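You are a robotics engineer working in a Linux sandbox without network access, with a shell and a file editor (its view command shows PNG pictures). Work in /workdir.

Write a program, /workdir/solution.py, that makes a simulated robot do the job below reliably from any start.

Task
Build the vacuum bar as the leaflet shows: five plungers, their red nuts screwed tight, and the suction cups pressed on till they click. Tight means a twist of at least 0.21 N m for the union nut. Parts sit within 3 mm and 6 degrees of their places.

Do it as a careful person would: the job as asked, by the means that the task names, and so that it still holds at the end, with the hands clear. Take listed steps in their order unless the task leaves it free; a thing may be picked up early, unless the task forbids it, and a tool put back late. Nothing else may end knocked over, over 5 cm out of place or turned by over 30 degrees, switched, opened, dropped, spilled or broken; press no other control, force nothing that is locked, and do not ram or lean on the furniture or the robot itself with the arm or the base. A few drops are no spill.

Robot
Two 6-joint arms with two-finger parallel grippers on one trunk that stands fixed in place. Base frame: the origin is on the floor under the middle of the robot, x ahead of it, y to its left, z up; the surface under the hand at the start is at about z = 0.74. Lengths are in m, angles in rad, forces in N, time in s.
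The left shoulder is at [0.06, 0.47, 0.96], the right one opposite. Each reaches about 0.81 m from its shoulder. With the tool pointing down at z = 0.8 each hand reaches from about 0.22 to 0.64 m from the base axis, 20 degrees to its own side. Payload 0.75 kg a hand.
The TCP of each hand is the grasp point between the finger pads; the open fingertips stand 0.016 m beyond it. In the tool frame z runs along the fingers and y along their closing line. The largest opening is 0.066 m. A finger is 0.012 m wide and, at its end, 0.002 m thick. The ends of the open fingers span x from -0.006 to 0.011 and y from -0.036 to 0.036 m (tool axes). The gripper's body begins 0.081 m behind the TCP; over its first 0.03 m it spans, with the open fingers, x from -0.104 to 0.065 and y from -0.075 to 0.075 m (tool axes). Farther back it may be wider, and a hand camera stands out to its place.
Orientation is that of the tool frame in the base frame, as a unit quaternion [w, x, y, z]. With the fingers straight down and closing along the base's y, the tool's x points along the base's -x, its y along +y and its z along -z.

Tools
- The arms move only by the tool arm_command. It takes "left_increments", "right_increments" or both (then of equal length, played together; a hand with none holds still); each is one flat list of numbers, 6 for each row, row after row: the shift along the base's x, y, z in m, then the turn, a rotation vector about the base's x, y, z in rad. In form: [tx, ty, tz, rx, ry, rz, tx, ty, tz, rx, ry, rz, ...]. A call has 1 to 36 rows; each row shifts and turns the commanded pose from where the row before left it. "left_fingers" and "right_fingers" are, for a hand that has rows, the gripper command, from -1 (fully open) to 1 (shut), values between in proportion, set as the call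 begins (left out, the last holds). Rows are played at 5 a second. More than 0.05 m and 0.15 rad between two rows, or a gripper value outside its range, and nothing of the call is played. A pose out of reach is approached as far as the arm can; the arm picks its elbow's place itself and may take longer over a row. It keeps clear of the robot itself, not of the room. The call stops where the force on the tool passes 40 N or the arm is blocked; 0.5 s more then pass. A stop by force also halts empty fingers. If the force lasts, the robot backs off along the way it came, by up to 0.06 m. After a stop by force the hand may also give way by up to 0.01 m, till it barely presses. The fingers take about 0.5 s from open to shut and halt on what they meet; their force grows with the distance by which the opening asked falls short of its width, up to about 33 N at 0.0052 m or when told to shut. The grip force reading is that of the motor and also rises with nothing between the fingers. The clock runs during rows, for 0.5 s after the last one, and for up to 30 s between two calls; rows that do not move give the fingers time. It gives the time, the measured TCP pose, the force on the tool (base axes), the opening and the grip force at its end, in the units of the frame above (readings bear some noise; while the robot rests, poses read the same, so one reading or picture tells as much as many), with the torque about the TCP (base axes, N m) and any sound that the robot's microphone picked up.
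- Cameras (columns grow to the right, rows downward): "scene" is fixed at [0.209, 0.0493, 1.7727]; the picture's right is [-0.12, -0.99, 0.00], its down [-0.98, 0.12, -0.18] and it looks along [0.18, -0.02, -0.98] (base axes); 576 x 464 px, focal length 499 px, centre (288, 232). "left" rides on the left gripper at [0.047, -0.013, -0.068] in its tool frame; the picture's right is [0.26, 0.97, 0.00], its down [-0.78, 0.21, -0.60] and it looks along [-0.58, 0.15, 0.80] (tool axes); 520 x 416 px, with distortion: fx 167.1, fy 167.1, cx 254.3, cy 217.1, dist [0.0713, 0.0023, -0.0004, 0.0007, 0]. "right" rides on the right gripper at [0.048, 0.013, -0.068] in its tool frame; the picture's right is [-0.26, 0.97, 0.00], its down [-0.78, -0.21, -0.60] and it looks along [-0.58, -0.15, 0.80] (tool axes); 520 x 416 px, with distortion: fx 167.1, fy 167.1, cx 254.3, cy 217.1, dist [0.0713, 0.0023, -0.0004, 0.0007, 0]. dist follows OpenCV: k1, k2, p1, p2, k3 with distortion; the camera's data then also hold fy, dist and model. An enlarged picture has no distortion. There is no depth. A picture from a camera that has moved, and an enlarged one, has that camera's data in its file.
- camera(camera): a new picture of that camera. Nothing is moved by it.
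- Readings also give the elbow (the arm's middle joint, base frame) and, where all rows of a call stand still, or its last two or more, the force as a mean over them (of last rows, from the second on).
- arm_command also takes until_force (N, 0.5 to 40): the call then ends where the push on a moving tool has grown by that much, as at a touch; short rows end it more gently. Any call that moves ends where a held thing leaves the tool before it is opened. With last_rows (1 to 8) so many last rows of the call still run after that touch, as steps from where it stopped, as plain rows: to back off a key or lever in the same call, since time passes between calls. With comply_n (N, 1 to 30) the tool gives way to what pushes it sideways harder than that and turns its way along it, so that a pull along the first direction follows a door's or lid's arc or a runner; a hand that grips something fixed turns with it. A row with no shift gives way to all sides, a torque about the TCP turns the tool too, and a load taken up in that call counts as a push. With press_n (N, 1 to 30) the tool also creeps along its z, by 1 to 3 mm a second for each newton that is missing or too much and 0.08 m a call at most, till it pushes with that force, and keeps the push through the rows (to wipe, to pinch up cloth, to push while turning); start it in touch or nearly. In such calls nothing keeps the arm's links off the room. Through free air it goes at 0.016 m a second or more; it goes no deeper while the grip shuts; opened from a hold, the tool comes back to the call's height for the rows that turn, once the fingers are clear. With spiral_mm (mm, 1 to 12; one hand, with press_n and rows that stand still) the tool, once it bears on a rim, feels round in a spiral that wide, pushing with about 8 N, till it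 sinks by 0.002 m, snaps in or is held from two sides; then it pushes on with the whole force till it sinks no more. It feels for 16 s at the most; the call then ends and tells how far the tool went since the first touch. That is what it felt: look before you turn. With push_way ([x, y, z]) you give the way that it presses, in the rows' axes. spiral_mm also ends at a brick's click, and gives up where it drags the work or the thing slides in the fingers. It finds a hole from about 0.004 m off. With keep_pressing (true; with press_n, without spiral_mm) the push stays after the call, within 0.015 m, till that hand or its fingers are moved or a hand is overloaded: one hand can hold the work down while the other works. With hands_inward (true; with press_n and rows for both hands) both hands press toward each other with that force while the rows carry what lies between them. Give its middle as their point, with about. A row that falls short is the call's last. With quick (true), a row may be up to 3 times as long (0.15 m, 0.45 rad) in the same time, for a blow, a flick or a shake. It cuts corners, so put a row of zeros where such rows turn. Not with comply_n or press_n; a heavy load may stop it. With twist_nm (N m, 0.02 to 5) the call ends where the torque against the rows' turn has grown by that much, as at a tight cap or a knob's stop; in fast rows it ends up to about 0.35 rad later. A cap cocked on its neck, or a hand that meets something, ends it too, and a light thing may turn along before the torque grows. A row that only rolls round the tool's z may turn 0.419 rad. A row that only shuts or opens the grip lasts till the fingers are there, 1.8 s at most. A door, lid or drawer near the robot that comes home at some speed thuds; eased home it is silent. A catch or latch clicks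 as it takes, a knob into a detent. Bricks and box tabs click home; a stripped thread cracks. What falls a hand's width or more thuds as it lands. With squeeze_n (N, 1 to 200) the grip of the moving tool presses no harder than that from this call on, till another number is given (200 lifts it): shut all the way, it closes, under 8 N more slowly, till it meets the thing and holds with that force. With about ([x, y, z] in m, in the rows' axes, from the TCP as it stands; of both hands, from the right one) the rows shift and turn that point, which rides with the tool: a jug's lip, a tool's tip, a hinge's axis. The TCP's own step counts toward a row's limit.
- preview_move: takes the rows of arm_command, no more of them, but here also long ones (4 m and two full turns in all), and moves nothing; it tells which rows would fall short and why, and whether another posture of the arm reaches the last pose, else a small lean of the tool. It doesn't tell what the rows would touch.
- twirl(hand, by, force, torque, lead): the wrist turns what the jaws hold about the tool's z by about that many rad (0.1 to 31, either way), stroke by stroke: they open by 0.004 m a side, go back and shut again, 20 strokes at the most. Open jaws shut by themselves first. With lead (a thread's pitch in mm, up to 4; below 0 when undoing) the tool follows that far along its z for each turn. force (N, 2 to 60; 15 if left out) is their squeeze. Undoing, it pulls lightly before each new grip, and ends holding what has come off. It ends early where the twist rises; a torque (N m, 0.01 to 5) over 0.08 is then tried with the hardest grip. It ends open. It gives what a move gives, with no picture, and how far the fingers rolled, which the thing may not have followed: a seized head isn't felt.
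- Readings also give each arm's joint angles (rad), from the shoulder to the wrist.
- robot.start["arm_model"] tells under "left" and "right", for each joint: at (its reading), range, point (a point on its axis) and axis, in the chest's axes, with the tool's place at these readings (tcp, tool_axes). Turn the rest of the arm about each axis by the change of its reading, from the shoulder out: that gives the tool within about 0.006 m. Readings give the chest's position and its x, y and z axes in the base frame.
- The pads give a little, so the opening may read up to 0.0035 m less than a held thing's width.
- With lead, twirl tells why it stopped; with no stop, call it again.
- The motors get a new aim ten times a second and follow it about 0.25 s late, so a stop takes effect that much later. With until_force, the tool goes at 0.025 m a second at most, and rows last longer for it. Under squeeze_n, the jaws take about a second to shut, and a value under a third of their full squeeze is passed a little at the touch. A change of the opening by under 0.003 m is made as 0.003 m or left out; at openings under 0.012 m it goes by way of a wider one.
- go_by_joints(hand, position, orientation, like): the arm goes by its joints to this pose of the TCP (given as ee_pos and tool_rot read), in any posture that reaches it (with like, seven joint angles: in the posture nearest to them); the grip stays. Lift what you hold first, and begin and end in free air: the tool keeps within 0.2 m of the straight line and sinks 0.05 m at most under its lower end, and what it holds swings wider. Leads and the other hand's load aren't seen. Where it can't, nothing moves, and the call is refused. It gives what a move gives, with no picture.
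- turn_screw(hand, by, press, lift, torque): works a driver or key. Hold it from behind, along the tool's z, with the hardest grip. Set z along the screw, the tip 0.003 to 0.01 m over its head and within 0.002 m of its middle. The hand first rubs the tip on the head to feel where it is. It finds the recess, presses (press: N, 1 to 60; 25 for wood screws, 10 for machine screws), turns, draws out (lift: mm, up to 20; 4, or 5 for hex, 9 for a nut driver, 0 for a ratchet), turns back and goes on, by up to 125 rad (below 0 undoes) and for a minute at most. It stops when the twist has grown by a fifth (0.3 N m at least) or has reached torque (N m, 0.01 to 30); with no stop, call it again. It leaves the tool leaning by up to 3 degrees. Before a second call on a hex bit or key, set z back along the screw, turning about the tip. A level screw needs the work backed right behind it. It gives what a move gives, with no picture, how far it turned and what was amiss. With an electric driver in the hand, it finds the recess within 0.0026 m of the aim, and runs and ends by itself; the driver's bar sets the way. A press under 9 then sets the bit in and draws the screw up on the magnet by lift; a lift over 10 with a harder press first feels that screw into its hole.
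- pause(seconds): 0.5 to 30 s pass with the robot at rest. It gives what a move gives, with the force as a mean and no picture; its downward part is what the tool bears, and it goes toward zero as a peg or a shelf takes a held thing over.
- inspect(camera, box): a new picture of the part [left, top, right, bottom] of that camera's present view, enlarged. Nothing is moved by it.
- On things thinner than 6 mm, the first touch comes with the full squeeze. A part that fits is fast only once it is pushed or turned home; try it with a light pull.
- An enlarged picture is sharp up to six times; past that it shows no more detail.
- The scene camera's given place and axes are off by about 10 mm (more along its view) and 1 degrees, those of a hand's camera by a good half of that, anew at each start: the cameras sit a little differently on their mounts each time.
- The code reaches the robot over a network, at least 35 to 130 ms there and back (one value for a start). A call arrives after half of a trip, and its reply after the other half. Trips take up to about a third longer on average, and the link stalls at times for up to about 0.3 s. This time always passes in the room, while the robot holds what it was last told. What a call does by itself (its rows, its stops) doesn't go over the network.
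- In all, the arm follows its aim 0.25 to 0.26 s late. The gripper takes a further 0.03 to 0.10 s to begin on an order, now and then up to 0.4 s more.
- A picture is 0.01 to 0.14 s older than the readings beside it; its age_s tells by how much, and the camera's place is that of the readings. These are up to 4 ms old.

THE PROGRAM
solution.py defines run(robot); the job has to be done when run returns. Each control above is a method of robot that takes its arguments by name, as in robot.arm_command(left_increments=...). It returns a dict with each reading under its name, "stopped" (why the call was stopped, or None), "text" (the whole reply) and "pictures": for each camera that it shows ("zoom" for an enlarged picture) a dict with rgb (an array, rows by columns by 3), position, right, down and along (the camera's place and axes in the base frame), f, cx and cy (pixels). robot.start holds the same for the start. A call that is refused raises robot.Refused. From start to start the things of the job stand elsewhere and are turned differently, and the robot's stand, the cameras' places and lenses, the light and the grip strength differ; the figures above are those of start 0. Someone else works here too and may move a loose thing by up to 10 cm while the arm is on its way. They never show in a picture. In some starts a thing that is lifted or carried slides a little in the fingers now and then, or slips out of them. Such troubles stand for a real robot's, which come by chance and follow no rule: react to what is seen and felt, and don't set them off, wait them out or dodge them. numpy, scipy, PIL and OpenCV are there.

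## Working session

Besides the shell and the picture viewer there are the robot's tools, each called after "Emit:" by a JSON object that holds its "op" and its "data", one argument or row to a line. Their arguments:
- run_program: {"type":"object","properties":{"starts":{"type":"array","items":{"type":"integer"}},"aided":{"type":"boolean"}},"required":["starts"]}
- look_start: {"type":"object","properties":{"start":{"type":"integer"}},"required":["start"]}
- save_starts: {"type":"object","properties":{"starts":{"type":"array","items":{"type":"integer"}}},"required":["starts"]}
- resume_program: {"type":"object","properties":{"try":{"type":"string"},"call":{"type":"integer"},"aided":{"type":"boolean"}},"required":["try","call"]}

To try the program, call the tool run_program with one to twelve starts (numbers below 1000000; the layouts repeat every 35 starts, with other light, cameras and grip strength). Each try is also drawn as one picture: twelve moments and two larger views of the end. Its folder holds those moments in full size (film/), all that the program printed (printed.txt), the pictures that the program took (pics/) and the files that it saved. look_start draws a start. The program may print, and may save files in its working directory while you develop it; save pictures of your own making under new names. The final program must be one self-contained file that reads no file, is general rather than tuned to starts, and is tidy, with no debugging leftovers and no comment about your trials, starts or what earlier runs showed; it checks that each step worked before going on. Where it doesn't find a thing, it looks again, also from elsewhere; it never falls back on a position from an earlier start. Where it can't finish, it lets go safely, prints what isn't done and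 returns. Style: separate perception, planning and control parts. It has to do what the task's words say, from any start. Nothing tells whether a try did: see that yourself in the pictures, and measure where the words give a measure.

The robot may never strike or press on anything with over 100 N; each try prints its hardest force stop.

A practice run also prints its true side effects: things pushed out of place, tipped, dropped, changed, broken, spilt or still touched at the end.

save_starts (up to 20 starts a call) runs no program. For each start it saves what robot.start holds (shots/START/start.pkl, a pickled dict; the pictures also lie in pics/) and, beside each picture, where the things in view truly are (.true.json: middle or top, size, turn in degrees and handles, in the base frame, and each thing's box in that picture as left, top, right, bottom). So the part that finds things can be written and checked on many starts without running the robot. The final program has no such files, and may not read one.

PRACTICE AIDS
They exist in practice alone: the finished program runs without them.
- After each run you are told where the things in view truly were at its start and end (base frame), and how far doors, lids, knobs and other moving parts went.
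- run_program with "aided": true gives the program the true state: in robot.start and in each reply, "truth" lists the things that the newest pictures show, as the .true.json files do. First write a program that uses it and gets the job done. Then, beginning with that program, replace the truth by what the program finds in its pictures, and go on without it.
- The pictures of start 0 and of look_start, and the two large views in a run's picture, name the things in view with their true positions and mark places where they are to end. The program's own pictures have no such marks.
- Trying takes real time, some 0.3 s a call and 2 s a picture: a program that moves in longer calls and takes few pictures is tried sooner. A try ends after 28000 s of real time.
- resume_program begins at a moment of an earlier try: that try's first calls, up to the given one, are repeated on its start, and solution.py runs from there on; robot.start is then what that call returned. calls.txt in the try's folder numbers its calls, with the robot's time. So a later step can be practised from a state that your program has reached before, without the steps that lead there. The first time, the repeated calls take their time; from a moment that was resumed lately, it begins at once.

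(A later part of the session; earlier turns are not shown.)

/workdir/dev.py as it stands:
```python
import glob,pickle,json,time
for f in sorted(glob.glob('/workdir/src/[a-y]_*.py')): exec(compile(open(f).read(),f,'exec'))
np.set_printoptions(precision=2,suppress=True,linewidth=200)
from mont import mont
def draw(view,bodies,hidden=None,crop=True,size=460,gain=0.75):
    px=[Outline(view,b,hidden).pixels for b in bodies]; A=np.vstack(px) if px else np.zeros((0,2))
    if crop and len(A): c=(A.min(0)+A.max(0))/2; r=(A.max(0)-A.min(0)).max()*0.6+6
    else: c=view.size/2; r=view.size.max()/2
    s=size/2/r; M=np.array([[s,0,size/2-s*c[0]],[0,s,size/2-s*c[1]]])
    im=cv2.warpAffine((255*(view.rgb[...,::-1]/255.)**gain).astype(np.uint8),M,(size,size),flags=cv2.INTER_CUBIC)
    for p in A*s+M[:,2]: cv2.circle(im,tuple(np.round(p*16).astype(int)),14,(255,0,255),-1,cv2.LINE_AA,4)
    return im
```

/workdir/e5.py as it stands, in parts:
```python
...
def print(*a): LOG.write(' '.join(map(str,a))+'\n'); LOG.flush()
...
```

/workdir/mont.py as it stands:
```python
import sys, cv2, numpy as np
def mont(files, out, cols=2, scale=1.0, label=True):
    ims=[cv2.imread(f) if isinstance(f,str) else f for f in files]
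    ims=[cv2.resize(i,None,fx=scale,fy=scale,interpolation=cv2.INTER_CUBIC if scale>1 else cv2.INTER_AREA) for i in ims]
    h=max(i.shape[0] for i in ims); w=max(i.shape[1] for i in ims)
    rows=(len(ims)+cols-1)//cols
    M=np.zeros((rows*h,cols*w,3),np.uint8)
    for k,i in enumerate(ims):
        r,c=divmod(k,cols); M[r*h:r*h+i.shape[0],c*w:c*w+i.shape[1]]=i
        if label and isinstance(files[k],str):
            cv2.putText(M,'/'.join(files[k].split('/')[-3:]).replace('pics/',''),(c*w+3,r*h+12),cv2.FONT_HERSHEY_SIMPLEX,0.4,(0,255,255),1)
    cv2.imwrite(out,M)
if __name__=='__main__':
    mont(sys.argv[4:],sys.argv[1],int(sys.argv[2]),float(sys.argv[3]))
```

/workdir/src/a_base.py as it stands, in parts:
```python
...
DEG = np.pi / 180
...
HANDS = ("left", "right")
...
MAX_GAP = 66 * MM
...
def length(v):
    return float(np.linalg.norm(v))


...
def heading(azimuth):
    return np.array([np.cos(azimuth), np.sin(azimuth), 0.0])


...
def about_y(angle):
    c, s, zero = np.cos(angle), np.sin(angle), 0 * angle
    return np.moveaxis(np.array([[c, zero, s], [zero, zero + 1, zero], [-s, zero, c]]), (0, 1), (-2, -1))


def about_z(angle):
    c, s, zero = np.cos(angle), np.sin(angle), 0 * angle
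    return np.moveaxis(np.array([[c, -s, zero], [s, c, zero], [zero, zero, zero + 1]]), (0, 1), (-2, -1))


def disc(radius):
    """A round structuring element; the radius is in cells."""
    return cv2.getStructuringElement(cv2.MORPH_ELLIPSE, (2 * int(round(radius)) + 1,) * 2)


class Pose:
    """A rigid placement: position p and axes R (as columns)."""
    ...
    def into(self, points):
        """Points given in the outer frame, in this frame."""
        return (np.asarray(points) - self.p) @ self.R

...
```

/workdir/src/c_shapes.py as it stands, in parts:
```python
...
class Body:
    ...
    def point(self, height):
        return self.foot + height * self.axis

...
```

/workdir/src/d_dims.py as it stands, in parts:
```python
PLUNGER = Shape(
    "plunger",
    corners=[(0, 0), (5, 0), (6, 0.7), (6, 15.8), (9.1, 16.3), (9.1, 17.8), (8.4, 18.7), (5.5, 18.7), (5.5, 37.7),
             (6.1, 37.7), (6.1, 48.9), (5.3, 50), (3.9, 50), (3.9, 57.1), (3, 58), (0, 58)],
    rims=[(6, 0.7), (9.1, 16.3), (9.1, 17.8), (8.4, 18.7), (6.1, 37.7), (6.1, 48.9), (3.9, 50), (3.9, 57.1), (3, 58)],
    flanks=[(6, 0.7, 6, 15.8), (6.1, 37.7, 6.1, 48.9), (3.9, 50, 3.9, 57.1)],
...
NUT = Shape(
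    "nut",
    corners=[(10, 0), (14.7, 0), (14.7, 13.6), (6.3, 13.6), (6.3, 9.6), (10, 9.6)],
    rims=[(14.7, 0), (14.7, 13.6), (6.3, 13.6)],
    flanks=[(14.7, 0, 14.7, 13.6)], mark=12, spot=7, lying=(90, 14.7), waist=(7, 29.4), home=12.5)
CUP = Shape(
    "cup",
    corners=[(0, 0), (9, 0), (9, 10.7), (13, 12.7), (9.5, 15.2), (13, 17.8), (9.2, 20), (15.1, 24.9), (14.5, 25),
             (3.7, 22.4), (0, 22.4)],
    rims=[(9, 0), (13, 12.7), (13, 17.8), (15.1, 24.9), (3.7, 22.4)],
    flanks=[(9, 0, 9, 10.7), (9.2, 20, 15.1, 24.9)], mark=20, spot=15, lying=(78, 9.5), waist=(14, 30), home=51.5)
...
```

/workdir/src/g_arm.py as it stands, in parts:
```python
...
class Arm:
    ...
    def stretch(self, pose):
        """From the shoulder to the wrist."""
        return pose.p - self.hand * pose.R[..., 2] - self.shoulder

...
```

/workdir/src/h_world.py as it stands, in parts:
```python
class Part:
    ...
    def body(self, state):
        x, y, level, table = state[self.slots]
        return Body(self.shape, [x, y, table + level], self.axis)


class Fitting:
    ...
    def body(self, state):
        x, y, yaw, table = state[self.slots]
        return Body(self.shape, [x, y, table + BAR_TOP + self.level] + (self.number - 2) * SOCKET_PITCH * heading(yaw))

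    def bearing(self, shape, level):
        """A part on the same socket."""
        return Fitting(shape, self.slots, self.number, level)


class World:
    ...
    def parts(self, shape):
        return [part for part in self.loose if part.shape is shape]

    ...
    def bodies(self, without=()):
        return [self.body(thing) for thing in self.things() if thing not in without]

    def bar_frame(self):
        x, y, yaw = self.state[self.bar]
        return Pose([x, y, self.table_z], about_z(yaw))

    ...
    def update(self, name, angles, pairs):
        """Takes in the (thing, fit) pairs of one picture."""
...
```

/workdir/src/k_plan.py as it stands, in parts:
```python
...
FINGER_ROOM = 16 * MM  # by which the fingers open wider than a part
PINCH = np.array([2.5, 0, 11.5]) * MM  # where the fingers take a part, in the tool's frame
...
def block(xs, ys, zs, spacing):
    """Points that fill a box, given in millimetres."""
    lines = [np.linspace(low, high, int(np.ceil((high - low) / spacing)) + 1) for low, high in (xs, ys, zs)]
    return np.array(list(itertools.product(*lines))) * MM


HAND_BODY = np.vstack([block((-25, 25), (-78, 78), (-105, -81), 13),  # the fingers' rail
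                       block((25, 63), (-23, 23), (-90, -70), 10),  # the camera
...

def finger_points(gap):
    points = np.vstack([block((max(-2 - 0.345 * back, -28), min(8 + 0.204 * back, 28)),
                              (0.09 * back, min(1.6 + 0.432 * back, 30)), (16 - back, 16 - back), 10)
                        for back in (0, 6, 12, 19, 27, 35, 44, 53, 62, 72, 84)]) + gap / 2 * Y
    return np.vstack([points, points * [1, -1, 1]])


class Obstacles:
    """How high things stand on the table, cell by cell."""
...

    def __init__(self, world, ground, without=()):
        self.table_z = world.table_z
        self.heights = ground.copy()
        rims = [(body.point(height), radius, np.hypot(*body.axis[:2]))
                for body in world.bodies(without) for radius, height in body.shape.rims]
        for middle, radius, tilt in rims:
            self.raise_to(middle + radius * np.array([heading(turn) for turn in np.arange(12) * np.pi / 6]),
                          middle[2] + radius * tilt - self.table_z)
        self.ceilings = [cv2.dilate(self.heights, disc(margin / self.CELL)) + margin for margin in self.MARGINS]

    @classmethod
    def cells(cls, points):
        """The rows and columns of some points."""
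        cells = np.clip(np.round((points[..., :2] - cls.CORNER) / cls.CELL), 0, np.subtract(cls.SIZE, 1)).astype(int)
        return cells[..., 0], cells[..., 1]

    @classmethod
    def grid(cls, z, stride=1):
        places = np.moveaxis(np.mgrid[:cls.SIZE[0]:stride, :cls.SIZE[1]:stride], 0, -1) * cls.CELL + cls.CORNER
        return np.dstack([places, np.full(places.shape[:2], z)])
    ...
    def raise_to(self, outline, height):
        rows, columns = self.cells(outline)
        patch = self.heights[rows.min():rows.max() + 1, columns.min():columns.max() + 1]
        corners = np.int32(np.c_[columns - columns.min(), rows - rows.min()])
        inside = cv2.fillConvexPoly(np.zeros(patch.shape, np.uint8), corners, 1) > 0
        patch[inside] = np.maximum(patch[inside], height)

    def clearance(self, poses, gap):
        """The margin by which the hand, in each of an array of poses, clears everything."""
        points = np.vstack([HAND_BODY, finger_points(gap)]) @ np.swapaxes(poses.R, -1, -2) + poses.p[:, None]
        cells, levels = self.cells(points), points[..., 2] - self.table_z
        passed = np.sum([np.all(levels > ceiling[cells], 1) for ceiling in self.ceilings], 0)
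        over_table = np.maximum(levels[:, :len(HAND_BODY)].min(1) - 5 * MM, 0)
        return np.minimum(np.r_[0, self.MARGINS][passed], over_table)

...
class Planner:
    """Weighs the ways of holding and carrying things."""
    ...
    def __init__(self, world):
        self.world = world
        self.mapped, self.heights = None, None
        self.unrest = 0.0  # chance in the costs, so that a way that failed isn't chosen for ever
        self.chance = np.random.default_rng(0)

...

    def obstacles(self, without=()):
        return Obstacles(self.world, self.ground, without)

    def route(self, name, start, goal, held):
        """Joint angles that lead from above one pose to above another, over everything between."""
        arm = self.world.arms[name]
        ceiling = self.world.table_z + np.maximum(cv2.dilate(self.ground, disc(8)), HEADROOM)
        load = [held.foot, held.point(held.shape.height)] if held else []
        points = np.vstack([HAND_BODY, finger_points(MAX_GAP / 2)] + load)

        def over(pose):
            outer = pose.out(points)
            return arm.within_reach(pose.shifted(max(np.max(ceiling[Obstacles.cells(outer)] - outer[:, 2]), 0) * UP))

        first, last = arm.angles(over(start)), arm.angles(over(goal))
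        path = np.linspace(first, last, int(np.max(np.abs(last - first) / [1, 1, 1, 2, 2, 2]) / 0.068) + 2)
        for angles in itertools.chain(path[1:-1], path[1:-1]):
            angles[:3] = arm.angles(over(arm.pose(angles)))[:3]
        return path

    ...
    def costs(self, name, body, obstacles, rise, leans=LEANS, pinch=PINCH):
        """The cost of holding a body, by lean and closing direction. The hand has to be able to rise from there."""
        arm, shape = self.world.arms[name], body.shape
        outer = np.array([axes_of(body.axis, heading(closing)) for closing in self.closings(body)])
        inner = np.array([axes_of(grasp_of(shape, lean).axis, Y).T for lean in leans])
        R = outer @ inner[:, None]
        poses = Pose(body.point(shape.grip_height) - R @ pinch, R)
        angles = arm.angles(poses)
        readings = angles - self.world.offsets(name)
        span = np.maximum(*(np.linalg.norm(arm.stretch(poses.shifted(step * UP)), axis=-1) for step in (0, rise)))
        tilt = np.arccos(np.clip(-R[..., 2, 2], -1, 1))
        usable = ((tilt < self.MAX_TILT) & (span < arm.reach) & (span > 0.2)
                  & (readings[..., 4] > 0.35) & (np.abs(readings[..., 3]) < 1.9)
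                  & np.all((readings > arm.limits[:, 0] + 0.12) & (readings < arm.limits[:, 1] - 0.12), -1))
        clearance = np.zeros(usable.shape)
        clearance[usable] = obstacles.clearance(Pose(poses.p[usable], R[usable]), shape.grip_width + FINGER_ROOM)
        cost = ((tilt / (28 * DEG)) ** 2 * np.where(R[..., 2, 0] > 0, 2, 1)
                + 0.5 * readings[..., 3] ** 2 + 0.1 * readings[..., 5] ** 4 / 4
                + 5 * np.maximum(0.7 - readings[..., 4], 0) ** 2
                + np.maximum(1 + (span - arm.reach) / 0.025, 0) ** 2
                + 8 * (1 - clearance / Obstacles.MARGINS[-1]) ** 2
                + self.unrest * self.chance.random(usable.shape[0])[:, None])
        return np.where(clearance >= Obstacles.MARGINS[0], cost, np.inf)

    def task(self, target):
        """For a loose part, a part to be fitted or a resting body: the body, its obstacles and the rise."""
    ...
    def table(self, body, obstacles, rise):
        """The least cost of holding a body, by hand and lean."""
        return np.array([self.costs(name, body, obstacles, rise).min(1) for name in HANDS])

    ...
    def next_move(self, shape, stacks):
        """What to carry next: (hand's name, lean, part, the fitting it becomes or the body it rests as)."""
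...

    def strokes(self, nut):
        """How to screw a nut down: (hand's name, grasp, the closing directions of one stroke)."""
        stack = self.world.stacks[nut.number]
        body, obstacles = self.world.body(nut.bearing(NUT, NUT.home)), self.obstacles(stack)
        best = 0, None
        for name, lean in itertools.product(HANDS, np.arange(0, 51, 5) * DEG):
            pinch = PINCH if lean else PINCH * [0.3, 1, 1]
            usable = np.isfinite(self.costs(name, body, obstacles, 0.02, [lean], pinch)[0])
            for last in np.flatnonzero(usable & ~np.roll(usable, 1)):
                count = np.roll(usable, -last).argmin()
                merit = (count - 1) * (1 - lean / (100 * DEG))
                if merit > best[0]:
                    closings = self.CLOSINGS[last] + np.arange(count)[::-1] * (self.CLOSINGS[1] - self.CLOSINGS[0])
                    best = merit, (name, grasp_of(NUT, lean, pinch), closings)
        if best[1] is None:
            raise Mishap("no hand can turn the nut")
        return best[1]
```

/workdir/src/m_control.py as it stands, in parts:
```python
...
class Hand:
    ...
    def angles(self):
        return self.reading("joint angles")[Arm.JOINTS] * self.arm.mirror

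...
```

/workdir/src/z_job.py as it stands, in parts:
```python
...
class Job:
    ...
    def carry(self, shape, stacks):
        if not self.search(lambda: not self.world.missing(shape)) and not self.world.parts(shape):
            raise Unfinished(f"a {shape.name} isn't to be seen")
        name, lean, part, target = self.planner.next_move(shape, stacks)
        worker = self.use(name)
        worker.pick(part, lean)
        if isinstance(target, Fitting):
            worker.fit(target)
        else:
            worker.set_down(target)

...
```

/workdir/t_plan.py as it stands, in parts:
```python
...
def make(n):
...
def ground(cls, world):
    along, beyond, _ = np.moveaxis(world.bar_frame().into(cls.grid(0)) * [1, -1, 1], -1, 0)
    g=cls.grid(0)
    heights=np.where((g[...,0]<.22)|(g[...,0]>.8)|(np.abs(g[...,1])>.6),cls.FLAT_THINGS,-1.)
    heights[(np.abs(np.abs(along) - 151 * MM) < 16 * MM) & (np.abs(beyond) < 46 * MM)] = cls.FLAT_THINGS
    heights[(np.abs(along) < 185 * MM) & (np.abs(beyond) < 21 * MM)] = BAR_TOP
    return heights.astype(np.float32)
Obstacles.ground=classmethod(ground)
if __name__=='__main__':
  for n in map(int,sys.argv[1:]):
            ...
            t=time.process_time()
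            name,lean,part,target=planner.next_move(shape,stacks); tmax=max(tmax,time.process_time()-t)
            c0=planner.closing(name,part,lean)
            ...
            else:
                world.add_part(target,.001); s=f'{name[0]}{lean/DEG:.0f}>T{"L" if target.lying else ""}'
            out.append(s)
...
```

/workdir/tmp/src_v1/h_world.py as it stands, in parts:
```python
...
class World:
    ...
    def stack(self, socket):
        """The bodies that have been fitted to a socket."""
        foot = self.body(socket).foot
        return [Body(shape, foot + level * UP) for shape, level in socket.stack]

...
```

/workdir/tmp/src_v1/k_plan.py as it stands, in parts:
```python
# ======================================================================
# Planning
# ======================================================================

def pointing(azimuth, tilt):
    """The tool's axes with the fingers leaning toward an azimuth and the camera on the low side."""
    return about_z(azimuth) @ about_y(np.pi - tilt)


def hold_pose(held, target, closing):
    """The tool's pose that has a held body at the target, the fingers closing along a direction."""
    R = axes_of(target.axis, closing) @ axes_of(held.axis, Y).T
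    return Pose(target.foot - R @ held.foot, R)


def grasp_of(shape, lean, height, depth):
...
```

```bash
cd /workdir && cat > t2.py <<'EOF'
exec(open('/workdir/t_plan.py').read().replace("__name__=='__main__'","0"))
for n in range(20):
    world=make(n); planner=Planner(world)
    c0={p:planner.table(*planner.task(p)) for p in world.loose}
    for s in world.stacks: s.append(s[0].bearing(PLUNGER,PLUNGER.home))
    for p in world.parts(PLUNGER): world.loose.remove(p)
    c1={p:planner.table(*planner.task(p)) for p in world.loose}
    for s in world.stacks: s.append(s[0].bearing(NUT,NUT.home))
    for p in world.parts(NUT): world.loose.remove(p)
    for s in world.stacks[:4]: s.append(s[0].bearing(CUP,CUP.home))
    c1.update({p:planner.table(*planner.task(p)) for p in world.loose})
    print(n,world.state[world.bar]*[1,1,1/DEG],'; '.join('%s %s %.1f->%.1f'%(p.shape.name,world.body(p).foot[:2],c0[p].min(),c1[p].min() if p in c1 else 0) for p in c0 if c0[p].min()>3 or (p in c1 and c1[p].min()>3)))
EOF
./py t2.py | cut -c1-250
```

```text
0 [ 0.44  0.01 93.  ] 
1 [ 0.44 -0.07 90.  ] cup [0.54 0.  ] 1.7->inf
2 [ 0.52 -0.08 96.  ] 
3 [  0.55   0.15 104.  ] 
4 [ 0.49 -0.02 90.  ] nut [0.62 0.03] inf->inf; nut [ 0.59 -0.11] 4.5->5.4
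5 [ 0.5   0.08 89.  ] nut [0.64 0.12] 4.4->1.2; nut [ 0.64 -0.07] inf->inf
6 [ 0.43  0.08 92.  ] nut [0.25 0.34] 3.7->0.4
7 [ 0.42  0.12 95.  ] 
8 [ 0.48  0.02 91.  ] cup [ 0.6  -0.05] 2.8->6.8; cup [0.58 0.08] 1.2->3.8
9 [  0.53   0.1  103.  ] 
10 [ 0.48  0.08 91.  ] nut [0.58 0.06] 4.1->4.1; cup [ 0.59 -0.03] 6.2->inf
11 [ 0.47  0.06 87.  ] 
12 [ 0.49 -0.02 88.  ] cup [0.58 0.01] inf->inf
13 [ 0.52  0.12 90.  ] cup [0.61 0.11] 1.4->5.4
14 [ 0.5   0.23 91.  ] cup [0.62 0.04] inf->inf
15 [ 0.46  0.02 90.  ] nut [0.55 0.02] inf->inf
16 [ 0.48  0.04 89.  ] nut [0.59 0.03] 7.7->7.7
17 [ 0.44 -0.07 90.  ] cup [ 0.52 -0.01] 5.2->inf
18 [ 0.44  0.01 90.  ] nut [0.54 0.02] 1.8->3.2
19 [ 0.54  0.13 83.  ] 
```

```bash
cd /workdir && ls runs runs/006_start4 runs/006_start4/pics runs/013_start*/film | head -120; cat an_hand.py | head -50
```

```text
runs:
002_start0
003_start0
004_start0
004_start12
004_start4
005_start0
006_start4
007_start0
008_start0
008_start3
008_start4
008_start9
009_start0
009_start3
010_start0
011_start0
012_start0
013_start0

runs/006_start4:
calls.txt
film
film.png
log.pkl
out.txt
pics
printed.txt
solution.py

runs/006_start4/pics:
000_left.json
000_left.png
000_right.json
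000_right.png
000_scene.json
000_scene.png
003_zoom.json
003_zoom.png
004_left.json
004_left.png
006_zoom.json
006_zoom.png
009_zoom.json
009_zoom.png
011_zoom.json
011_zoom.png
012_left.json
012_left.png
015_zoom.json
015_zoom.png
016_right.json
016_right.png
019_zoom.json
019_zoom.png
021_zoom.json
021_zoom.png
023_zoom.json
023_zoom.png
024_right.json
024_right.png
030_right.json
030_right.png
031_zoom.json
031_zoom.png
032_right.json
032_right.png
033_zoom.json
033_zoom.png
036_right.json
036_right.png
037_zoom.json
037_zoom.png
038_right.json
038_right.png
039_zoom.json
039_zoom.png
042_right.json
042_right.png
043_zoom.json
043_zoom.png
044_right.json
044_right.png
045_zoom.json
045_zoom.png
047_right.json
047_right.png
048_zoom.json
048_zoom.png

runs/013_start0/film:
00_447s.png
01_447s.png
02_472s.png
03_472s.png
04_472s.png
05_472s.png
06_497s.png
07_497s.png
08_497s.png
09_497s.png
10_506s.png
11_506s.png
import pickle,numpy as np,cv2
from kin import *
from explib import proj
L=pickle.load(open('runs/006_start4/log.pkl','rb'))
Z=[]
for n,kw,r in L:
    if 'left_ee_pos' in r: last=r
    if n=='inspect': Z.append((r['pictures']['zoom'],last))
ims=[]
s=2.6
for k,ax,off in ((8,0,0.0),(12,1,0.0),(9,0,-0.034)):
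    pic,r=Z[k]; p=np.array(r['left_ee_pos']); R=quat2R(r['left_tool_rot'])
    ss=s if k!=9 else 5.5; W=(130 if ax==0 else 100) if k!=9 else 50; H=(270,40) if k!=9 else (105,40)
    a=np.arange(-W,W,1/ss); z=np.arange(-H[0],H[1],1/ss); A,Zz=np.meshgrid(a,z)
    P=np.zeros(A.shape+(3,)); P[...,ax]=A/1000; P[...,2]=Zz/1000; P[...,1-ax]=off
    uv=(proj(pic,P@R.T+p)-.5).astype(np.float32)
    im=cv2.remap(pic['rgb'][...,::-1],uv[...,0],uv[...,1],cv2.INTER_CUBIC); im=(255*(im/255.)**0.6).astype(np.uint8).copy()
    st=20 if k!=9 else 10
    for v in range(-280,140,st):
        cv2.line(im,(int((v+W)*ss),0),(int((v+W)*ss),2000),(0,0,255) if v==0 else (255,160,0),1); cv2.line(im,(0,int((v+H[0])*ss)),(2000,int((v+H[0])*ss)),(0,0,255) if v==0 else (255,160,0),1)
        cv2.putText(im,str(v),(int((v+W)*ss)+2,12),0,0.4,(0,0,255)); cv2.putText(im,str(v),(2,int((v+H[0])*ss)-2),0,0.4,(0,0,255))
    ims.append(im)
H=max(i.shape[0] for i in ims)
cv2.imwrite('tmp/a.png',np.hstack([np.pad(i,((0,H-i.shape[0]),(0,0),(0,0))) for i in ims]))
from mont import mont
mont([(255*(z[0]['rgb'][...,::-1]/255.)**0.7).astype(np.uint8) for z in [Z[0],Z[2],Z[3],Z[4],Z[6],Z[7]]],'tmp/b.png',3,1.0)
print([(z[1]['left_finger_gap'],z[1]['right_finger_gap']) for z in Z[:8]])
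```

```bash
cd /workdir && ./py an_hand.py
```

```text
[(0.0659, 0.0659), (0.0429, 0.0659), (0.0199, 0.0659), (0.0, 0.0659), (0.0, 0.0659), (0.0, 0.0429), (0.0, 0.0199), (0.0, 0.0)]
```

View /workdir/tmp/a.png

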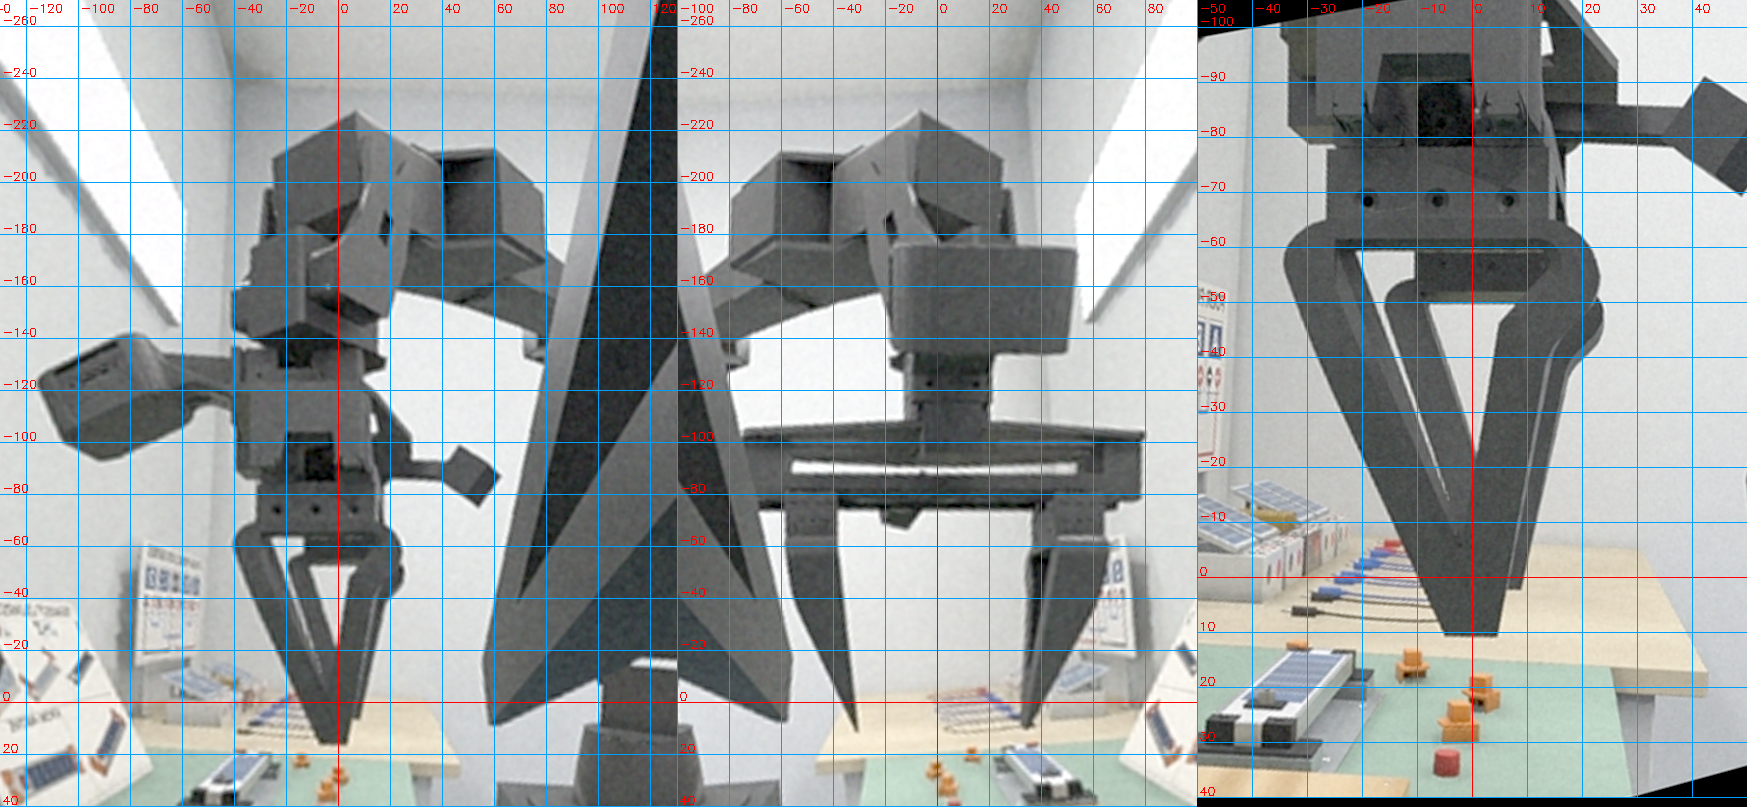

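```bash
cd /workdir && cat > t3.py <<'EOF'
exec(open('/workdir/t_plan.py').read().replace("__name__=='__main__'","0"))
def body_points(side):
    return np.vstack([block((-24, 24), (-77, 77), (-105, -81), 12),
        block((25, 63), (-side*13-10, -side*13+10), (-92, -81), 10), block((42, 60), (-side*13-10, -side*13+10), (-80, -68), 10),
        block((-104, -55), (-25, 25), (-140, -92), 13), block((-30, 30), (-30, 30), (-225, -105), 25)])
def dist(world,P,skip,plungers):
    L=world.bar_frame().into(P)
    def box(c,h): return np.linalg.norm(np.maximum(np.abs(L-c)-h,0),axis=-1)
    d=box(np.array([0,0,.024]),np.array([.183,.020,.024]))
    for k in range(5):
        r=np.hypot(L[...,0]-(k-2)*.07,L[...,1])
        for rad,h in [(.01,.066)]+[(.015,.075),(.006,.108)]*plungers:
            d=np.minimum(d,np.hypot(np.maximum(r-rad,0),np.maximum(L[...,2]-h,0)))
    return d
for n,xy in [(1,(.54,0)),(4,(.62,.03)),(5,(.64,-.07)),(10,(.59,-.03)),(12,(.58,.01)),(14,(.62,.04)),(15,(.55,.02)),(16,(.59,.03)),(17,(.52,-.01))]:
    world=make(n); part=min(world.loose,key=lambda p:length(world.body(p).foot[:2]-xy)); b=world.body(part)
    az,tilt,roll=[g.ravel() for g in np.meshgrid(np.arange(-110,111,5)*DEG,np.arange(0,70,3)*DEG,np.arange(-180,180,5)*DEG,indexing='ij')]
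    R=about_z(az)@about_y(np.pi-tilt)@about_z(roll)
    incl=np.abs(np.arcsin(R[:,2,1]))/DEG; keep=incl<31; R=R[keep]; incl=incl[keep]; tilt=tilt[keep]
    p=b.point(b.shape.grip_height)-R@PINCH
    res={}
    for name,side in (('left',1),('right',-1)):
        arm=world.arms[name]; poses=Pose(p,R); q=arm.angles(poses); span=np.linalg.norm(arm.stretch(poses),axis=-1)
        ok=(span<arm.reach)&(q[:,4]>.3)&np.all((q>arm.limits[:,0]+.1)&(q<arm.limits[:,1]-.1),-1)
        B=body_points(side); pts=np.vstack([B,finger_points(.046)])@np.swapaxes(R[ok],1,2)+p[ok][:,None]
        for pl in (0,1):
            c=np.minimum(dist(world,pts,part,pl).min(1),pts[:,:len(B),2].min(1)-.74)
            for lim in (2,6,11,16,21,31):
                m=incl[ok]<lim
                if m.any():
                    i=np.flatnonzero(m)[c[m].argmax()]; res[pl,lim]=max(res.get((pl,lim),(0,'')),(c[i]*1000,'%s%d'%(name[0],tilt[ok][i]/DEG)))
    print(n,b.shape.name,b.foot[:2],'beyond %.0f'%(-1000*world.bar_frame().into(b.foot)[1]),' | '.join(' '.join('%.0f%s'%res[pl,lim] for lim in (2,6,11,16,21,31)) for pl in (0,1)),flush=True)
EOF
./py t3.py | cut -c1-250
```

```text
1 cup [0.54 0.  ] beyond 101 19l29 21l29 23l33 24r39 24r39 33l29 | 13l29 17r36 21l33 21r39 21r39 26l29Traceback (most recent call last):
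  File "/workdir/t3.py", line 32, in <module>
    print(n,b.shape.name,b.foot[:2],'beyond %.0f'%(-1000*world.bar_frame().into(b.foot)[1]),' | '.join(' '.join('%.0f%s'%res[pl,lim] for lim in (2,6,11,16,21,31)) for pl in (0,1)),flush=True)
                                                                                            ~~~~~~~~~~^^^^^^^^^^^^^^^^^^^^^^^^^^^^^^^^^^^^^^^^^^^^^^^^^^^^^^^^^^^^^^^^^^^^^^^^^^^^^
  File "/workdir/t3.py", line 32, in <genexpr>
    print(n,b.shape.name,b.foot[:2],'beyond %.0f'%(-1000*world.bar_frame().into(b.foot)[1]),' | '.join(' '.join('%.0f%s'%res[pl,lim] for lim in (2,6,11,16,21,31)) for pl in (0,1)),flush=True)
                                                                                                       ~~~~~~~~^^^^^^^^^^^^^^^^^^^^^^^^^^^^^^^^^^^^^^^^^^^^^^^^^^^
  File "/workdir/t3.py", line 32, in <genexpr>
    print(n,b.shape.name,b.foot[:2],'beyond %.0f'%(-1000*world.bar_frame().into(b.foot)[1]),' | '.join(' '.join('%.0f%s'%res[pl,lim] for lim in (2,6,11,16,21,31)) for pl in (0,1)),flush=True)
                                                                                                                         ~~~^^^^^^^^
KeyError: (0, 2)
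```

```bash
cd /workdir && sed -i "s/'%.0f%s'%res\[pl,lim\]/'%.0f%s'%res.get((pl,lim),(0,'-'))/" t3.py && ./py t3.py | cut -c1-250
```

```text
1 cup [0.54 0.  ] beyond 101 19l29 21l29 23l33 24r39 24r39 33l29 | 13l29 17r36 21l33 21r39 21r39 26l29
4 nut [0.62 0.03] beyond 130 0- 0- 0- 0- 0- 0- | 0- 0- 0- 0- 0- 0-
5 nut [ 0.64 -0.07] beyond 142 18r42 23r42 27r42 27r42 27r45 27r45 | 18r42 19r45 23r45 26r45 27r45 27r45
10 cup [ 0.59 -0.03] beyond 107 11r48 15r33 16r36 17r39 17r39 20r33 | 5r51 6r45 8r33 8r33 8r48 13r33
12 cup [0.58 0.01] beyond 89 1l33 4l33 5l33 8l33 9l33 12l36 | 0r48 0r48 0r48 1l33 1l33 1l33
14 cup [0.62 0.04] beyond 117 6l48 9l45 9l45 9l45 9l45 9l45 | 6l45 6l45 6l45 6l45 6l45 7l42
15 nut [0.55 0.02] beyond 91 6l29 9l27 11l27 11l27 14l27 17l29 | 3l33 7l33 9l36 9l36 9l36 12l33
16 nut [0.59 0.03] beyond 110 7l45 9l48 10l48 10l48 10l48 10l48 | 1l42 5l48 8l48 8l48 8l48 8l48
17 cup [ 0.52 -0.01] beyond 80 14r21 19r18 25r18 27r18 27r18 32r27 | 6r21 9r18 13r27 16r29 16r33 24r27
```

```bash
cd /workdir && cat > t4.py <<'EOF'
exec(open('/workdir/t_plan.py').read().replace("__name__=='__main__'","0"))
for n in range(20):
    w=make(n)
    print(n,[(a.shoulder*1000).round(1).tolist()+[round(a.upper*1000,1),round(a.fore*1000,1),round(a.hand*1000,1),round(a.bend,3)] for a in w.arms.values()])
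print(w.arms['left'].limits,w.arms['right'].limits)
w=make(4)
print([w.body(p).foot for p in w.parts(NUT)])
EOF
./py t4.py | cut -c1-250
```

```text
0 [[60.1, 469.9, 960.0, 305.9, 300.0, 199.7, np.float64(0.196)], [60.1, -470.1, 960.0, 305.8, 300.0, 199.7, np.float64(0.196)]]
1 [[60.0, 470.0, 960.0, 305.8, 300.0, 199.7, np.float64(0.196)], [60.0, -470.0, 960.0, 305.8, 300.0, 199.7, np.float64(0.196)]]
2 [[60.0, 470.0, 959.9, 305.8, 300.0, 199.7, np.float64(0.196)], [60.0, -470.0, 959.9, 305.9, 300.0, 199.7, np.float64(0.196)]]
3 [[60.0, 469.9, 960.0, 305.8, 300.0, 199.8, np.float64(0.196)], [60.0, -470.1, 960.0, 305.8, 300.0, 199.7, np.float64(0.196)]]
4 [[60.0, 470.0, 959.8, 305.8, 300.0, 199.7, np.float64(0.196)], [60.0, -470.0, 959.8, 305.8, 300.0, 199.7, np.float64(0.196)]]
5 [[60.2, 470.1, 960.0, 305.8, 300.0, 199.7, np.float64(0.196)], [60.2, -469.9, 960.0, 305.8, 300.0, 199.8, np.float64(0.196)]]
6 [[59.9, 470.0, 959.9, 305.8, 300.1, 199.7, np.float64(0.196)], [59.9, -470.0, 959.9, 305.9, 300.0, 199.7, np.float64(0.196)]]
7 [[60.1, 469.8, 960.1, 305.9, 300.0, 199.8, np.float64(0.196)], [60.1, -470.2, 960.1, 305.8, 300.1, 199.7, np.float64(0.196)]]
8 [[59.9, 470.0, 960.0, 305.8, 300.0, 199.7, np.float64(0.196)], [59.9, -470.0, 960.0, 305.8, 300.0, 199.7, np.float64(0.196)]]
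9 [[60.0, 470.0, 960.1, 305.9, 300.0, 199.7, np.float64(0.196)], [60.0, -470.0, 960.1, 305.8, 300.1, 199.7, np.float64(0.196)]]
10 [[60.1, 470.0, 960.1, 305.8, 300.0, 199.7, np.float64(0.196)], [60.1, -470.0, 960.1, 305.9, 299.9, 199.7, np.float64(0.196)]]
11 [[60.0, 470.1, 959.9, 305.8, 300.0, 199.7, np.float64(0.196)], [60.0, -469.9, 959.9, 305.8, 300.0, 199.7, np.float64(0.196)]]
12 [[59.9, 470.0, 960.1, 305.8, 300.0, 199.7, np.float64(0.196)], [59.9, -470.0, 960.1, 305.9, 300.0, 199.7, np.float64(0.196)]]
13 [[60.1, 470.0, 960.2, 305.9, 300.0, 199.7, np.float64(0.196)], [60.1, -470.0, 960.2, 305.8, 300.1, 199.7, np.float64(0.196)]]
14 [[59.9, 470.0, 960.0, 305.9, 300.0, 199.7, np.float64(0.196)], [59.9, -470.0, 960.0, 305.8, 300.0, 199.7, np.float64(0.196)]]
15 [[60.1, 469.9, 960.1, 305.9, 300.0, 199.7, np.float64(0.196)], [60.1, -470.1, 960.1, 305.9, 299.9, 199.7, np.float64(0.196)]]
16 [[59.9, 470.0, 959.8, 305.9, 300.0, 199.7, np.float64(0.196)], [59.9, -470.0, 959.8, 305.8, 300.0, 199.7, np.float64(0.196)]]
17 [[60.0, 470.0, 960.0, 305.8, 300.0, 199.7, np.float64(0.196)], [60.0, -470.0, 960.0, 305.9, 299.9, 199.8, np.float64(0.196)]]
18 [[60.2, 470.0, 959.9, 305.9, 300.0, 199.7, np.float64(0.196)], [60.2, -470.0, 959.9, 305.9, 300.0, 199.7, np.float64(0.196)]]
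19 [[60.0, 470.2, 959.8, 305.8, 300.0, 199.7, np.float64(0.196)], [60.0, -469.8, 959.8, 305.9, 299.9, 199.7, np.float64(0.196)]]
[[-3.05  3.05]
 [-1.82  1.22]
 [ 0.03  3.11]
 [-3.05  3.05]
 [-1.83  2.2 ]
 [-3.05  3.05]] [[-3.05  3.05]
 [-1.82  1.22]
 [ 0.03  3.11]
 [-3.05  3.05]
 [-1.83  2.2 ]
 [-3.05  3.05]]
[array([0.33, 0.33, 0.74]), array([0.62, 0.03, 0.74]), array([ 0.59, -0.11,  0.74]), array([0.39, 0.12, 0.74]), array([ 0.37, -0.13,  0.74])]
```

```bash
cd /workdir && sed -i "s/limits\[:,0\]+.1)/limits[:,0]+.04)/; s/limits\[:,1\]-.1)/limits[:,1]-.04)/" t3.py && ./py t3.py | cut -c1-250
```

```text
1 cup [0.54 0.  ] beyond 101 21r29 24l29 26r33 29l36 31l45 37l29 | 14r29 19l29 21r33 25l33 25r39 34l29
4 nut [0.62 0.03] beyond 130 11l42 13l42 16l45 19l48 19l48 19l48 | 6l42 9l48 11l42 14l45 16l48 16l48
5 nut [ 0.64 -0.07] beyond 142 27r36 33r36 34r39 34r39 34r39 34r36 | 23r36 26r36 29r36 32r39 33r42 34r36
10 cup [ 0.59 -0.03] beyond 107 19r42 20r42 22r33 24r36 24r36 27r29 | 12r42 13r48 14r29 16r29 16r29 22r29
12 cup [0.58 0.01] beyond 89 6l29 8l29 9l29 10l29 14l29 17l33 | 1l29 2l29 3l33 3l29 6l29 6l29
14 cup [0.62 0.04] beyond 117 17l39 18l42 18l42 18l42 18l42 20l36 | 12l39 15l39 15l39 15l39 15l39 20l36
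15 nut [0.55 0.02] beyond 91 10l29 12l33 14l33 22l21 22l21 26l29 | 6l24 9l33 14l33 14l33 14l33 18l29
16 nut [0.59 0.03] beyond 110 14l39 16l42 18l42 18l42 18l42 20l33 | 7l39 11l42 13l45 13l45 13l45 13l33
17 cup [ 0.52 -0.01] beyond 80 18r36 22r18 29r14 30r14 31r21 36r24 | 8r18 10r51 15r24 16r27 19r33 26r29
```

```bash
cd /workdir && python3 - <<'EOF'
import re
p='src/k_plan.py'; s=open(p).read()
old=s[s.index('HAND_BODY = np.vstack'):s.index('def finger_points')]
new='''def hand_points(camera_y):
    return np.vstack([block((-24, 24), (-77, 77), (-105, -81), 12),  # the fingers' rail
                      block((30, 63), (camera_y - 10, camera_y + 10), (-92, -81), 11),  # the camera's bracket
                      block((42, 60), (camera_y - 10, camera_y + 10), (-68, -68), 10),  # the camera
                      block((-104, -55), (-25, 25), (-140, -92), 13),  # the box opposite
                      block((-30, 30), (-30, 30), (-225, -105), 30)])


HAND_BODY = {"left": hand_points(-13), "right": hand_points(13)}


'''
s=s.replace(old,new)
old=s[s.index('    def __init__(self, world, ground, without=()):'):s.index('    @classmethod\n    def cells')]
new='''    def __init__(self, table_z, ground, bodies):
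        self.table_z = table_z
        self.heights = ground.copy()
        circle = np.array([heading(turn) for turn in np.arange(12) * np.pi / 6])
        for body in bodies:
            for radius, height in body.shape.rims:
                middle = body.point(height)
                self.raise_to(middle + radius * circle, middle[2] + radius * length(body.axis[:2]) - table_z)
        self.ceilings = [np.maximum(cv2.dilate(self.heights, disc(margin / self.CELL)) + 0.4 * margin,
                                    cv2.dilate(self.heights, disc(0.5 * margin / self.CELL)) + margin)
                         for margin in self.MARGINS]

'''
s=s.replace(old,new)
s=s.replace('''    def clearance(self, poses, gap):
        """The margin by which the hand, in each of an array of poses, clears everything."""
        points = np.vstack([HAND_BODY, finger_points(gap)]) @''','''    def clearance(self, name, poses, gap):
        """The margin by which a hand, in each of an array of poses, clears everything."""
        points = np.vstack([HAND_BODY[name], finger_points(gap)]) @''')
s=s.replace("levels[:, :len(HAND_BODY)]","levels[:, :len(HAND_BODY[name])]")
s=s.replace('''    def obstacles(self, without=()):
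        return Obstacles(self.world, self.ground, without)''','''    def obstacles(self, without=(), more=()):
        return Obstacles(self.world.table_z, self.ground, self.world.bodies(without) + list(more))''')
s=s.replace("points = np.vstack([HAND_BODY, finger_points(MAX_GAP / 2)] + load)","points = np.vstack([HAND_BODY[name], finger_points(MAX_GAP / 2)] + load)")
s=s.replace("(readings > arm.limits[:, 0] + 0.12) & (readings < arm.limits[:, 1] - 0.12)","(readings > arm.limits[:, 0] + 0.12) & (readings < arm.limits[:, 1] - [0.12, 0.04, *[0.12] * 4])")
s=s.replace('''        clearance[usable] = obstacles.clearance(Pose(poses.p[usable], R[usable]), shape.grip_width + FINGER_ROOM)''','''        gap = shape.grip_width + FINGER_ROOM
        clearance[usable] = obstacles.clearance(name, Pose(poses.p[usable], R[usable]), gap)''')
s=s.replace('''    def strokes(self, nut):''','''    def early_move(self):
        """Like next_move, for a part that the things on the bar would later put out of reach. None if there is none."""
        world = self.world
        fittings = [stack[0].bearing(shape, shape.home) for stack in world.stacks for shape in (PLUNGER, NUT, CUP)]
        finished = [world.body(fitting) for fitting in fittings]
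        for part in world.parts(NUT) + world.parts(CUP):
            body = world.body(part)
            later = self.table(body, self.obstacles([part], finished), 0.04).min()
            if later < self.REGRASP:
                continue
            now, obstacles = self.table(*self.task(part)), self.obstacles(more=finished)
            rests = self.rests(part.shape, obstacles, not body.upright)
            ways = np.array([now + self.table(rest, obstacles, 0.04) for rest in rests])
            if rests and ways.min() < later - 1:
                rest, hand, lean = np.unravel_index(ways.argmin(), ways.shape)
                return HANDS[hand], self.LEANS[lean], part, rests[rest]
        return None

    def strokes(self, nut):''')
open(p,'w').write(s)

p='src/z_job.py'; s=open(p).read()
s=s.replace('''        name, lean, part, target = self.planner.next_move(shape, stacks)
''','''        bare = all(len(stack) == 1 for stack in self.world.stacks)
        name, lean, part, target = bare and self.planner.early_move() or self.planner.next_move(shape, stacks)
''')
open(p,'w').write(s)
p='t_plan.py'; s=open(p).read()
s=s.replace("name,lean,part,target=planner.next_move(shape,stacks);","name,lean,part,target=all(len(s)==1 for s in world.stacks) and planner.early_move() or planner.next_move(shape,stacks);")
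s=s.replace("""s=f'{name[0]}{lean/DEG:.0f}>T{"L" if target.lying else ""}'""","""s=f'{name[0]}{lean/DEG:.0f}>T{"L" if target.lying else ""}{target.shape.name[0]}'""")
open(p,'w').write(s)
EOF
(./py t_plan.py 0 1 2 3 4 5 6 7 8 9 > tmp/p0.txt 2>&1 &) ; ./py t_plan.py 10 11 12 13 14 15 16 17 18 19 > tmp/p1.txt 2>&1; sleep 25; cat tmp/p0.txt tmp/p1.txt
```

```text
0 [ 0.44  0.01 93.  ] l15>2 r5>0 l0>3 l0>4 l25>1 | r15>2[l20:160] r5>1[r0:335] l10>4[l0:330] l0>3[l0:330] r-5>0[r0:330] | r15>2 r5>1 r0>0 r30>3 l25>4 | cpu 17.3 max 2.0
1 [ 0.44 -0.07 90.  ] l25>Tc l15>3 l0>4 l25>2 r15>0 r15>1 | r10>3[r15:140] r0>1[r0:330] r0>0[r0:330] r0>2[r0:330] l10>4[l0:330] | r15>3 l15>4 r0>0 r0>1 r0>2 | cpu 24.1 max 2.4
2 [ 0.52 -0.08 96.  ] l25>3 l10>4 r25>2 r10>1 r5>0 | r20>3[r25:90] r10>2[r20:150] l10>4[l20:145] r5>1[r0:330] r0>0[r0:330] | r20>3 l20>4 r10>2 r-5>1 r-5>0 | cpu 19.6 max 2.2
3 [  0.55   0.15 104.  ] l-95>TLp l95>TLp l-50>0 l-50>1 l10>2 l0>4 l0>3 | l35>0[r45:55] l20>1[l25:105] l10>2[l0:330] l0>3[l0:335] l0>4[l0:335] | r40>0 l30>1 l20>2 r0>Tc l0>4 l10>3 | cpu 30.1 max 3.2
4 [ 0.49 -0.02 90.  ] l10>3 l25>2 r5>1 l0>4 r0>0 | l10>3[l20:150] r0>0[r0:330] l0>4[l0:330] r25>1[r0:330] l40>2[r25:125] | r15>2 r30>3 r5>1 l40>4 r0>0 | cpu 21.8 max 3.2
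5 [ 0.5   0.08 89.  ] l25>1 l0>4 l0>3 l20>2 r30>0 | r10>0[r15:145] l5>4[l0:330] l0>3[l0:330] l25>2[l0:330] r40>1[l25:105] | r25>1 r10>0 l0>3 r0>Tc l0>4 r40>2 | cpu 20.5 max 2.1
6 [ 0.43  0.08 92.  ] l0>3 l5>4 l0>2 l20>1 l25>0 | l10>1[l10:160] l0>3[l0:330] l0>2[l0:330] r10>0[r0:335] l-5>4[l0:330] | r15>1 r0>0 r25>2 r0>Tc l0>3 r0>Tc l0>4 | cpu 22.0 max 2.1
7 [ 0.42  0.12 95.  ] l15>0 l5>1 l0>4 l0>3 l0>2 | r5>0[r0:330] l5>1[l0:330] l0>4[l0:330] l0>2[l0:330] l0>3[l0:330] | r10>0 r20>1 r0>Tc l0>4 r35>2 l20>3 | cpu 23.2 max 2.2
8 [ 0.48  0.02 91.  ] l15>2 l30>1 l5>3 r15>0 l0>4 | r20>2[l25:125] r10>1[r15:150] l5>3[l0:335] r0>0[r0:330] l0>4[l0:330] | r15>1 l10>3 r0>0 r35>2 l20>4 | cpu 23.1 max 2.2
9 [  0.53   0.1  103.  ] r25>0 l25>1 l10>2 l0>3 l0>4 | r25>0[r40:100] l25>1[l25:75] l10>2[l15:150] l0>3[l0:330] l-5>4[l0:335] | r25>0 r35>1 l25>2 l0>3 r0>Tc l0>4 | cpu 23.0 max 2.5
10 [ 0.48  0.08 91.  ] l30>Tn r30>Tc l25>1 r10>0 l5>2 l0>3 l0>4 | r25>1[l25:125] r10>0[r10:150] l25>2[l0:335] l5>3[l0:330] l5>4[l0:330] | r20>1 r10>0 l0>3 l10>4 r35>2 | cpu 21.0 max 2.0
11 [ 0.47  0.06 87.  ] l10>2 r5>0 l0>4 l25>1 l15>3 | l0>4[l0:330] r20>0[r0:330] l25>1[r25:140] r35>2[l0:330] l25>3[l0:330] | r15>1 r25>2 r0>0 l0>4 l35>3 | cpu 20.5 max 2.3
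12 [ 0.49 -0.02 88.  ] l30>Tc l10>3 r25>1 l0>4 l30>2 r0>0 | r15>2[r25:125] l10>3[l20:150] l0>4[l0:330] r5>1[r0:330] r0>0[r0:330] | r15>2 r30>3 r5>1 l25>4 r0>0 | cpu 20.9 max 2.1
13 [ 0.52  0.12 90.  ] l25>0 l15>1 l5>2 l0>3 l0>4 | r20>0[r35:120] l10>2[l0:335] l0>4[l0:330] r35>1[l25:125] l0>3[l0:330] | r20>0 l0>3 r35>1 l0>4 l20>2 | cpu 20.2 max 2.3
14 [ 0.5   0.23 91.  ] l15>0 l0>3 l0>4 l5>2 l5>1 | l15>0[l0:330] l0>4[l0:335] l0>1[l0:330] l0>3[l0:330] l-5>2[l0:330] | r40>0 l0>4 l20>3 l30>2 l40>1 | cpu 20.3 max 2.2
15 [ 0.46  0.02 90.  ] l25>Tn l15>2 l0>3 r5>0 l0>4 l30>1 | l15>2[l15:135] r10>1[r0:330] l0>3[l0:330] l0>4[l0:335] r0>0[r0:330] | r10>1 r20>2 l15>4 r0>0 r35>3 | cpu 21.5 max 2.3
16 [ 0.48  0.04 89.  ] l40>Tn l15>2 l25>1 r25>0 l0>4 l20>3 | r15>1[r20:135] l15>2[l20:140] r5>0[r0:330] l5>3[l0:330] l0>4[l0:330] | r15>1 r25>2 r5>0 l0>4 r40>3 | cpu 20.2 max 2.1
17 [ 0.44 -0.07 90.  ] r20>Tc l10>3 r0>0 l0>4 r25>1 l30>2 | r15>3[r15:140] l0>4[l0:330] r0>2[r0:330] r0>1[r0:330] r-5>0[r0:330] | r10>3 l0>4 r0>2 r0>1 r0>0 | cpu 22.0 max 2.1
18 [ 0.44  0.01 90.  ] l10>2 r25>0 l0>4 l25>1 l0>3 | l10>2[l15:150] l0>3[l0:330] l0>4[l0:330] r5>0[r0:330] l25>1[r0:335] | r15>2 r0>1 l0>4 r-5>0 r30>3 | cpu 22.6 max 2.6
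19 [ 0.54  0.13 83.  ] r25>0 l15>1 l10>2 l0>3 l0>4 | r25>0[r40:110] l15>1[l25:120] l10>2[l10:170] l0>3[l0:330] l0>4[l0:330] | r25>0 r40>1 l10>2 r0>Tc l5>3 l0>4 | cpu 23.3 max 2.6
```

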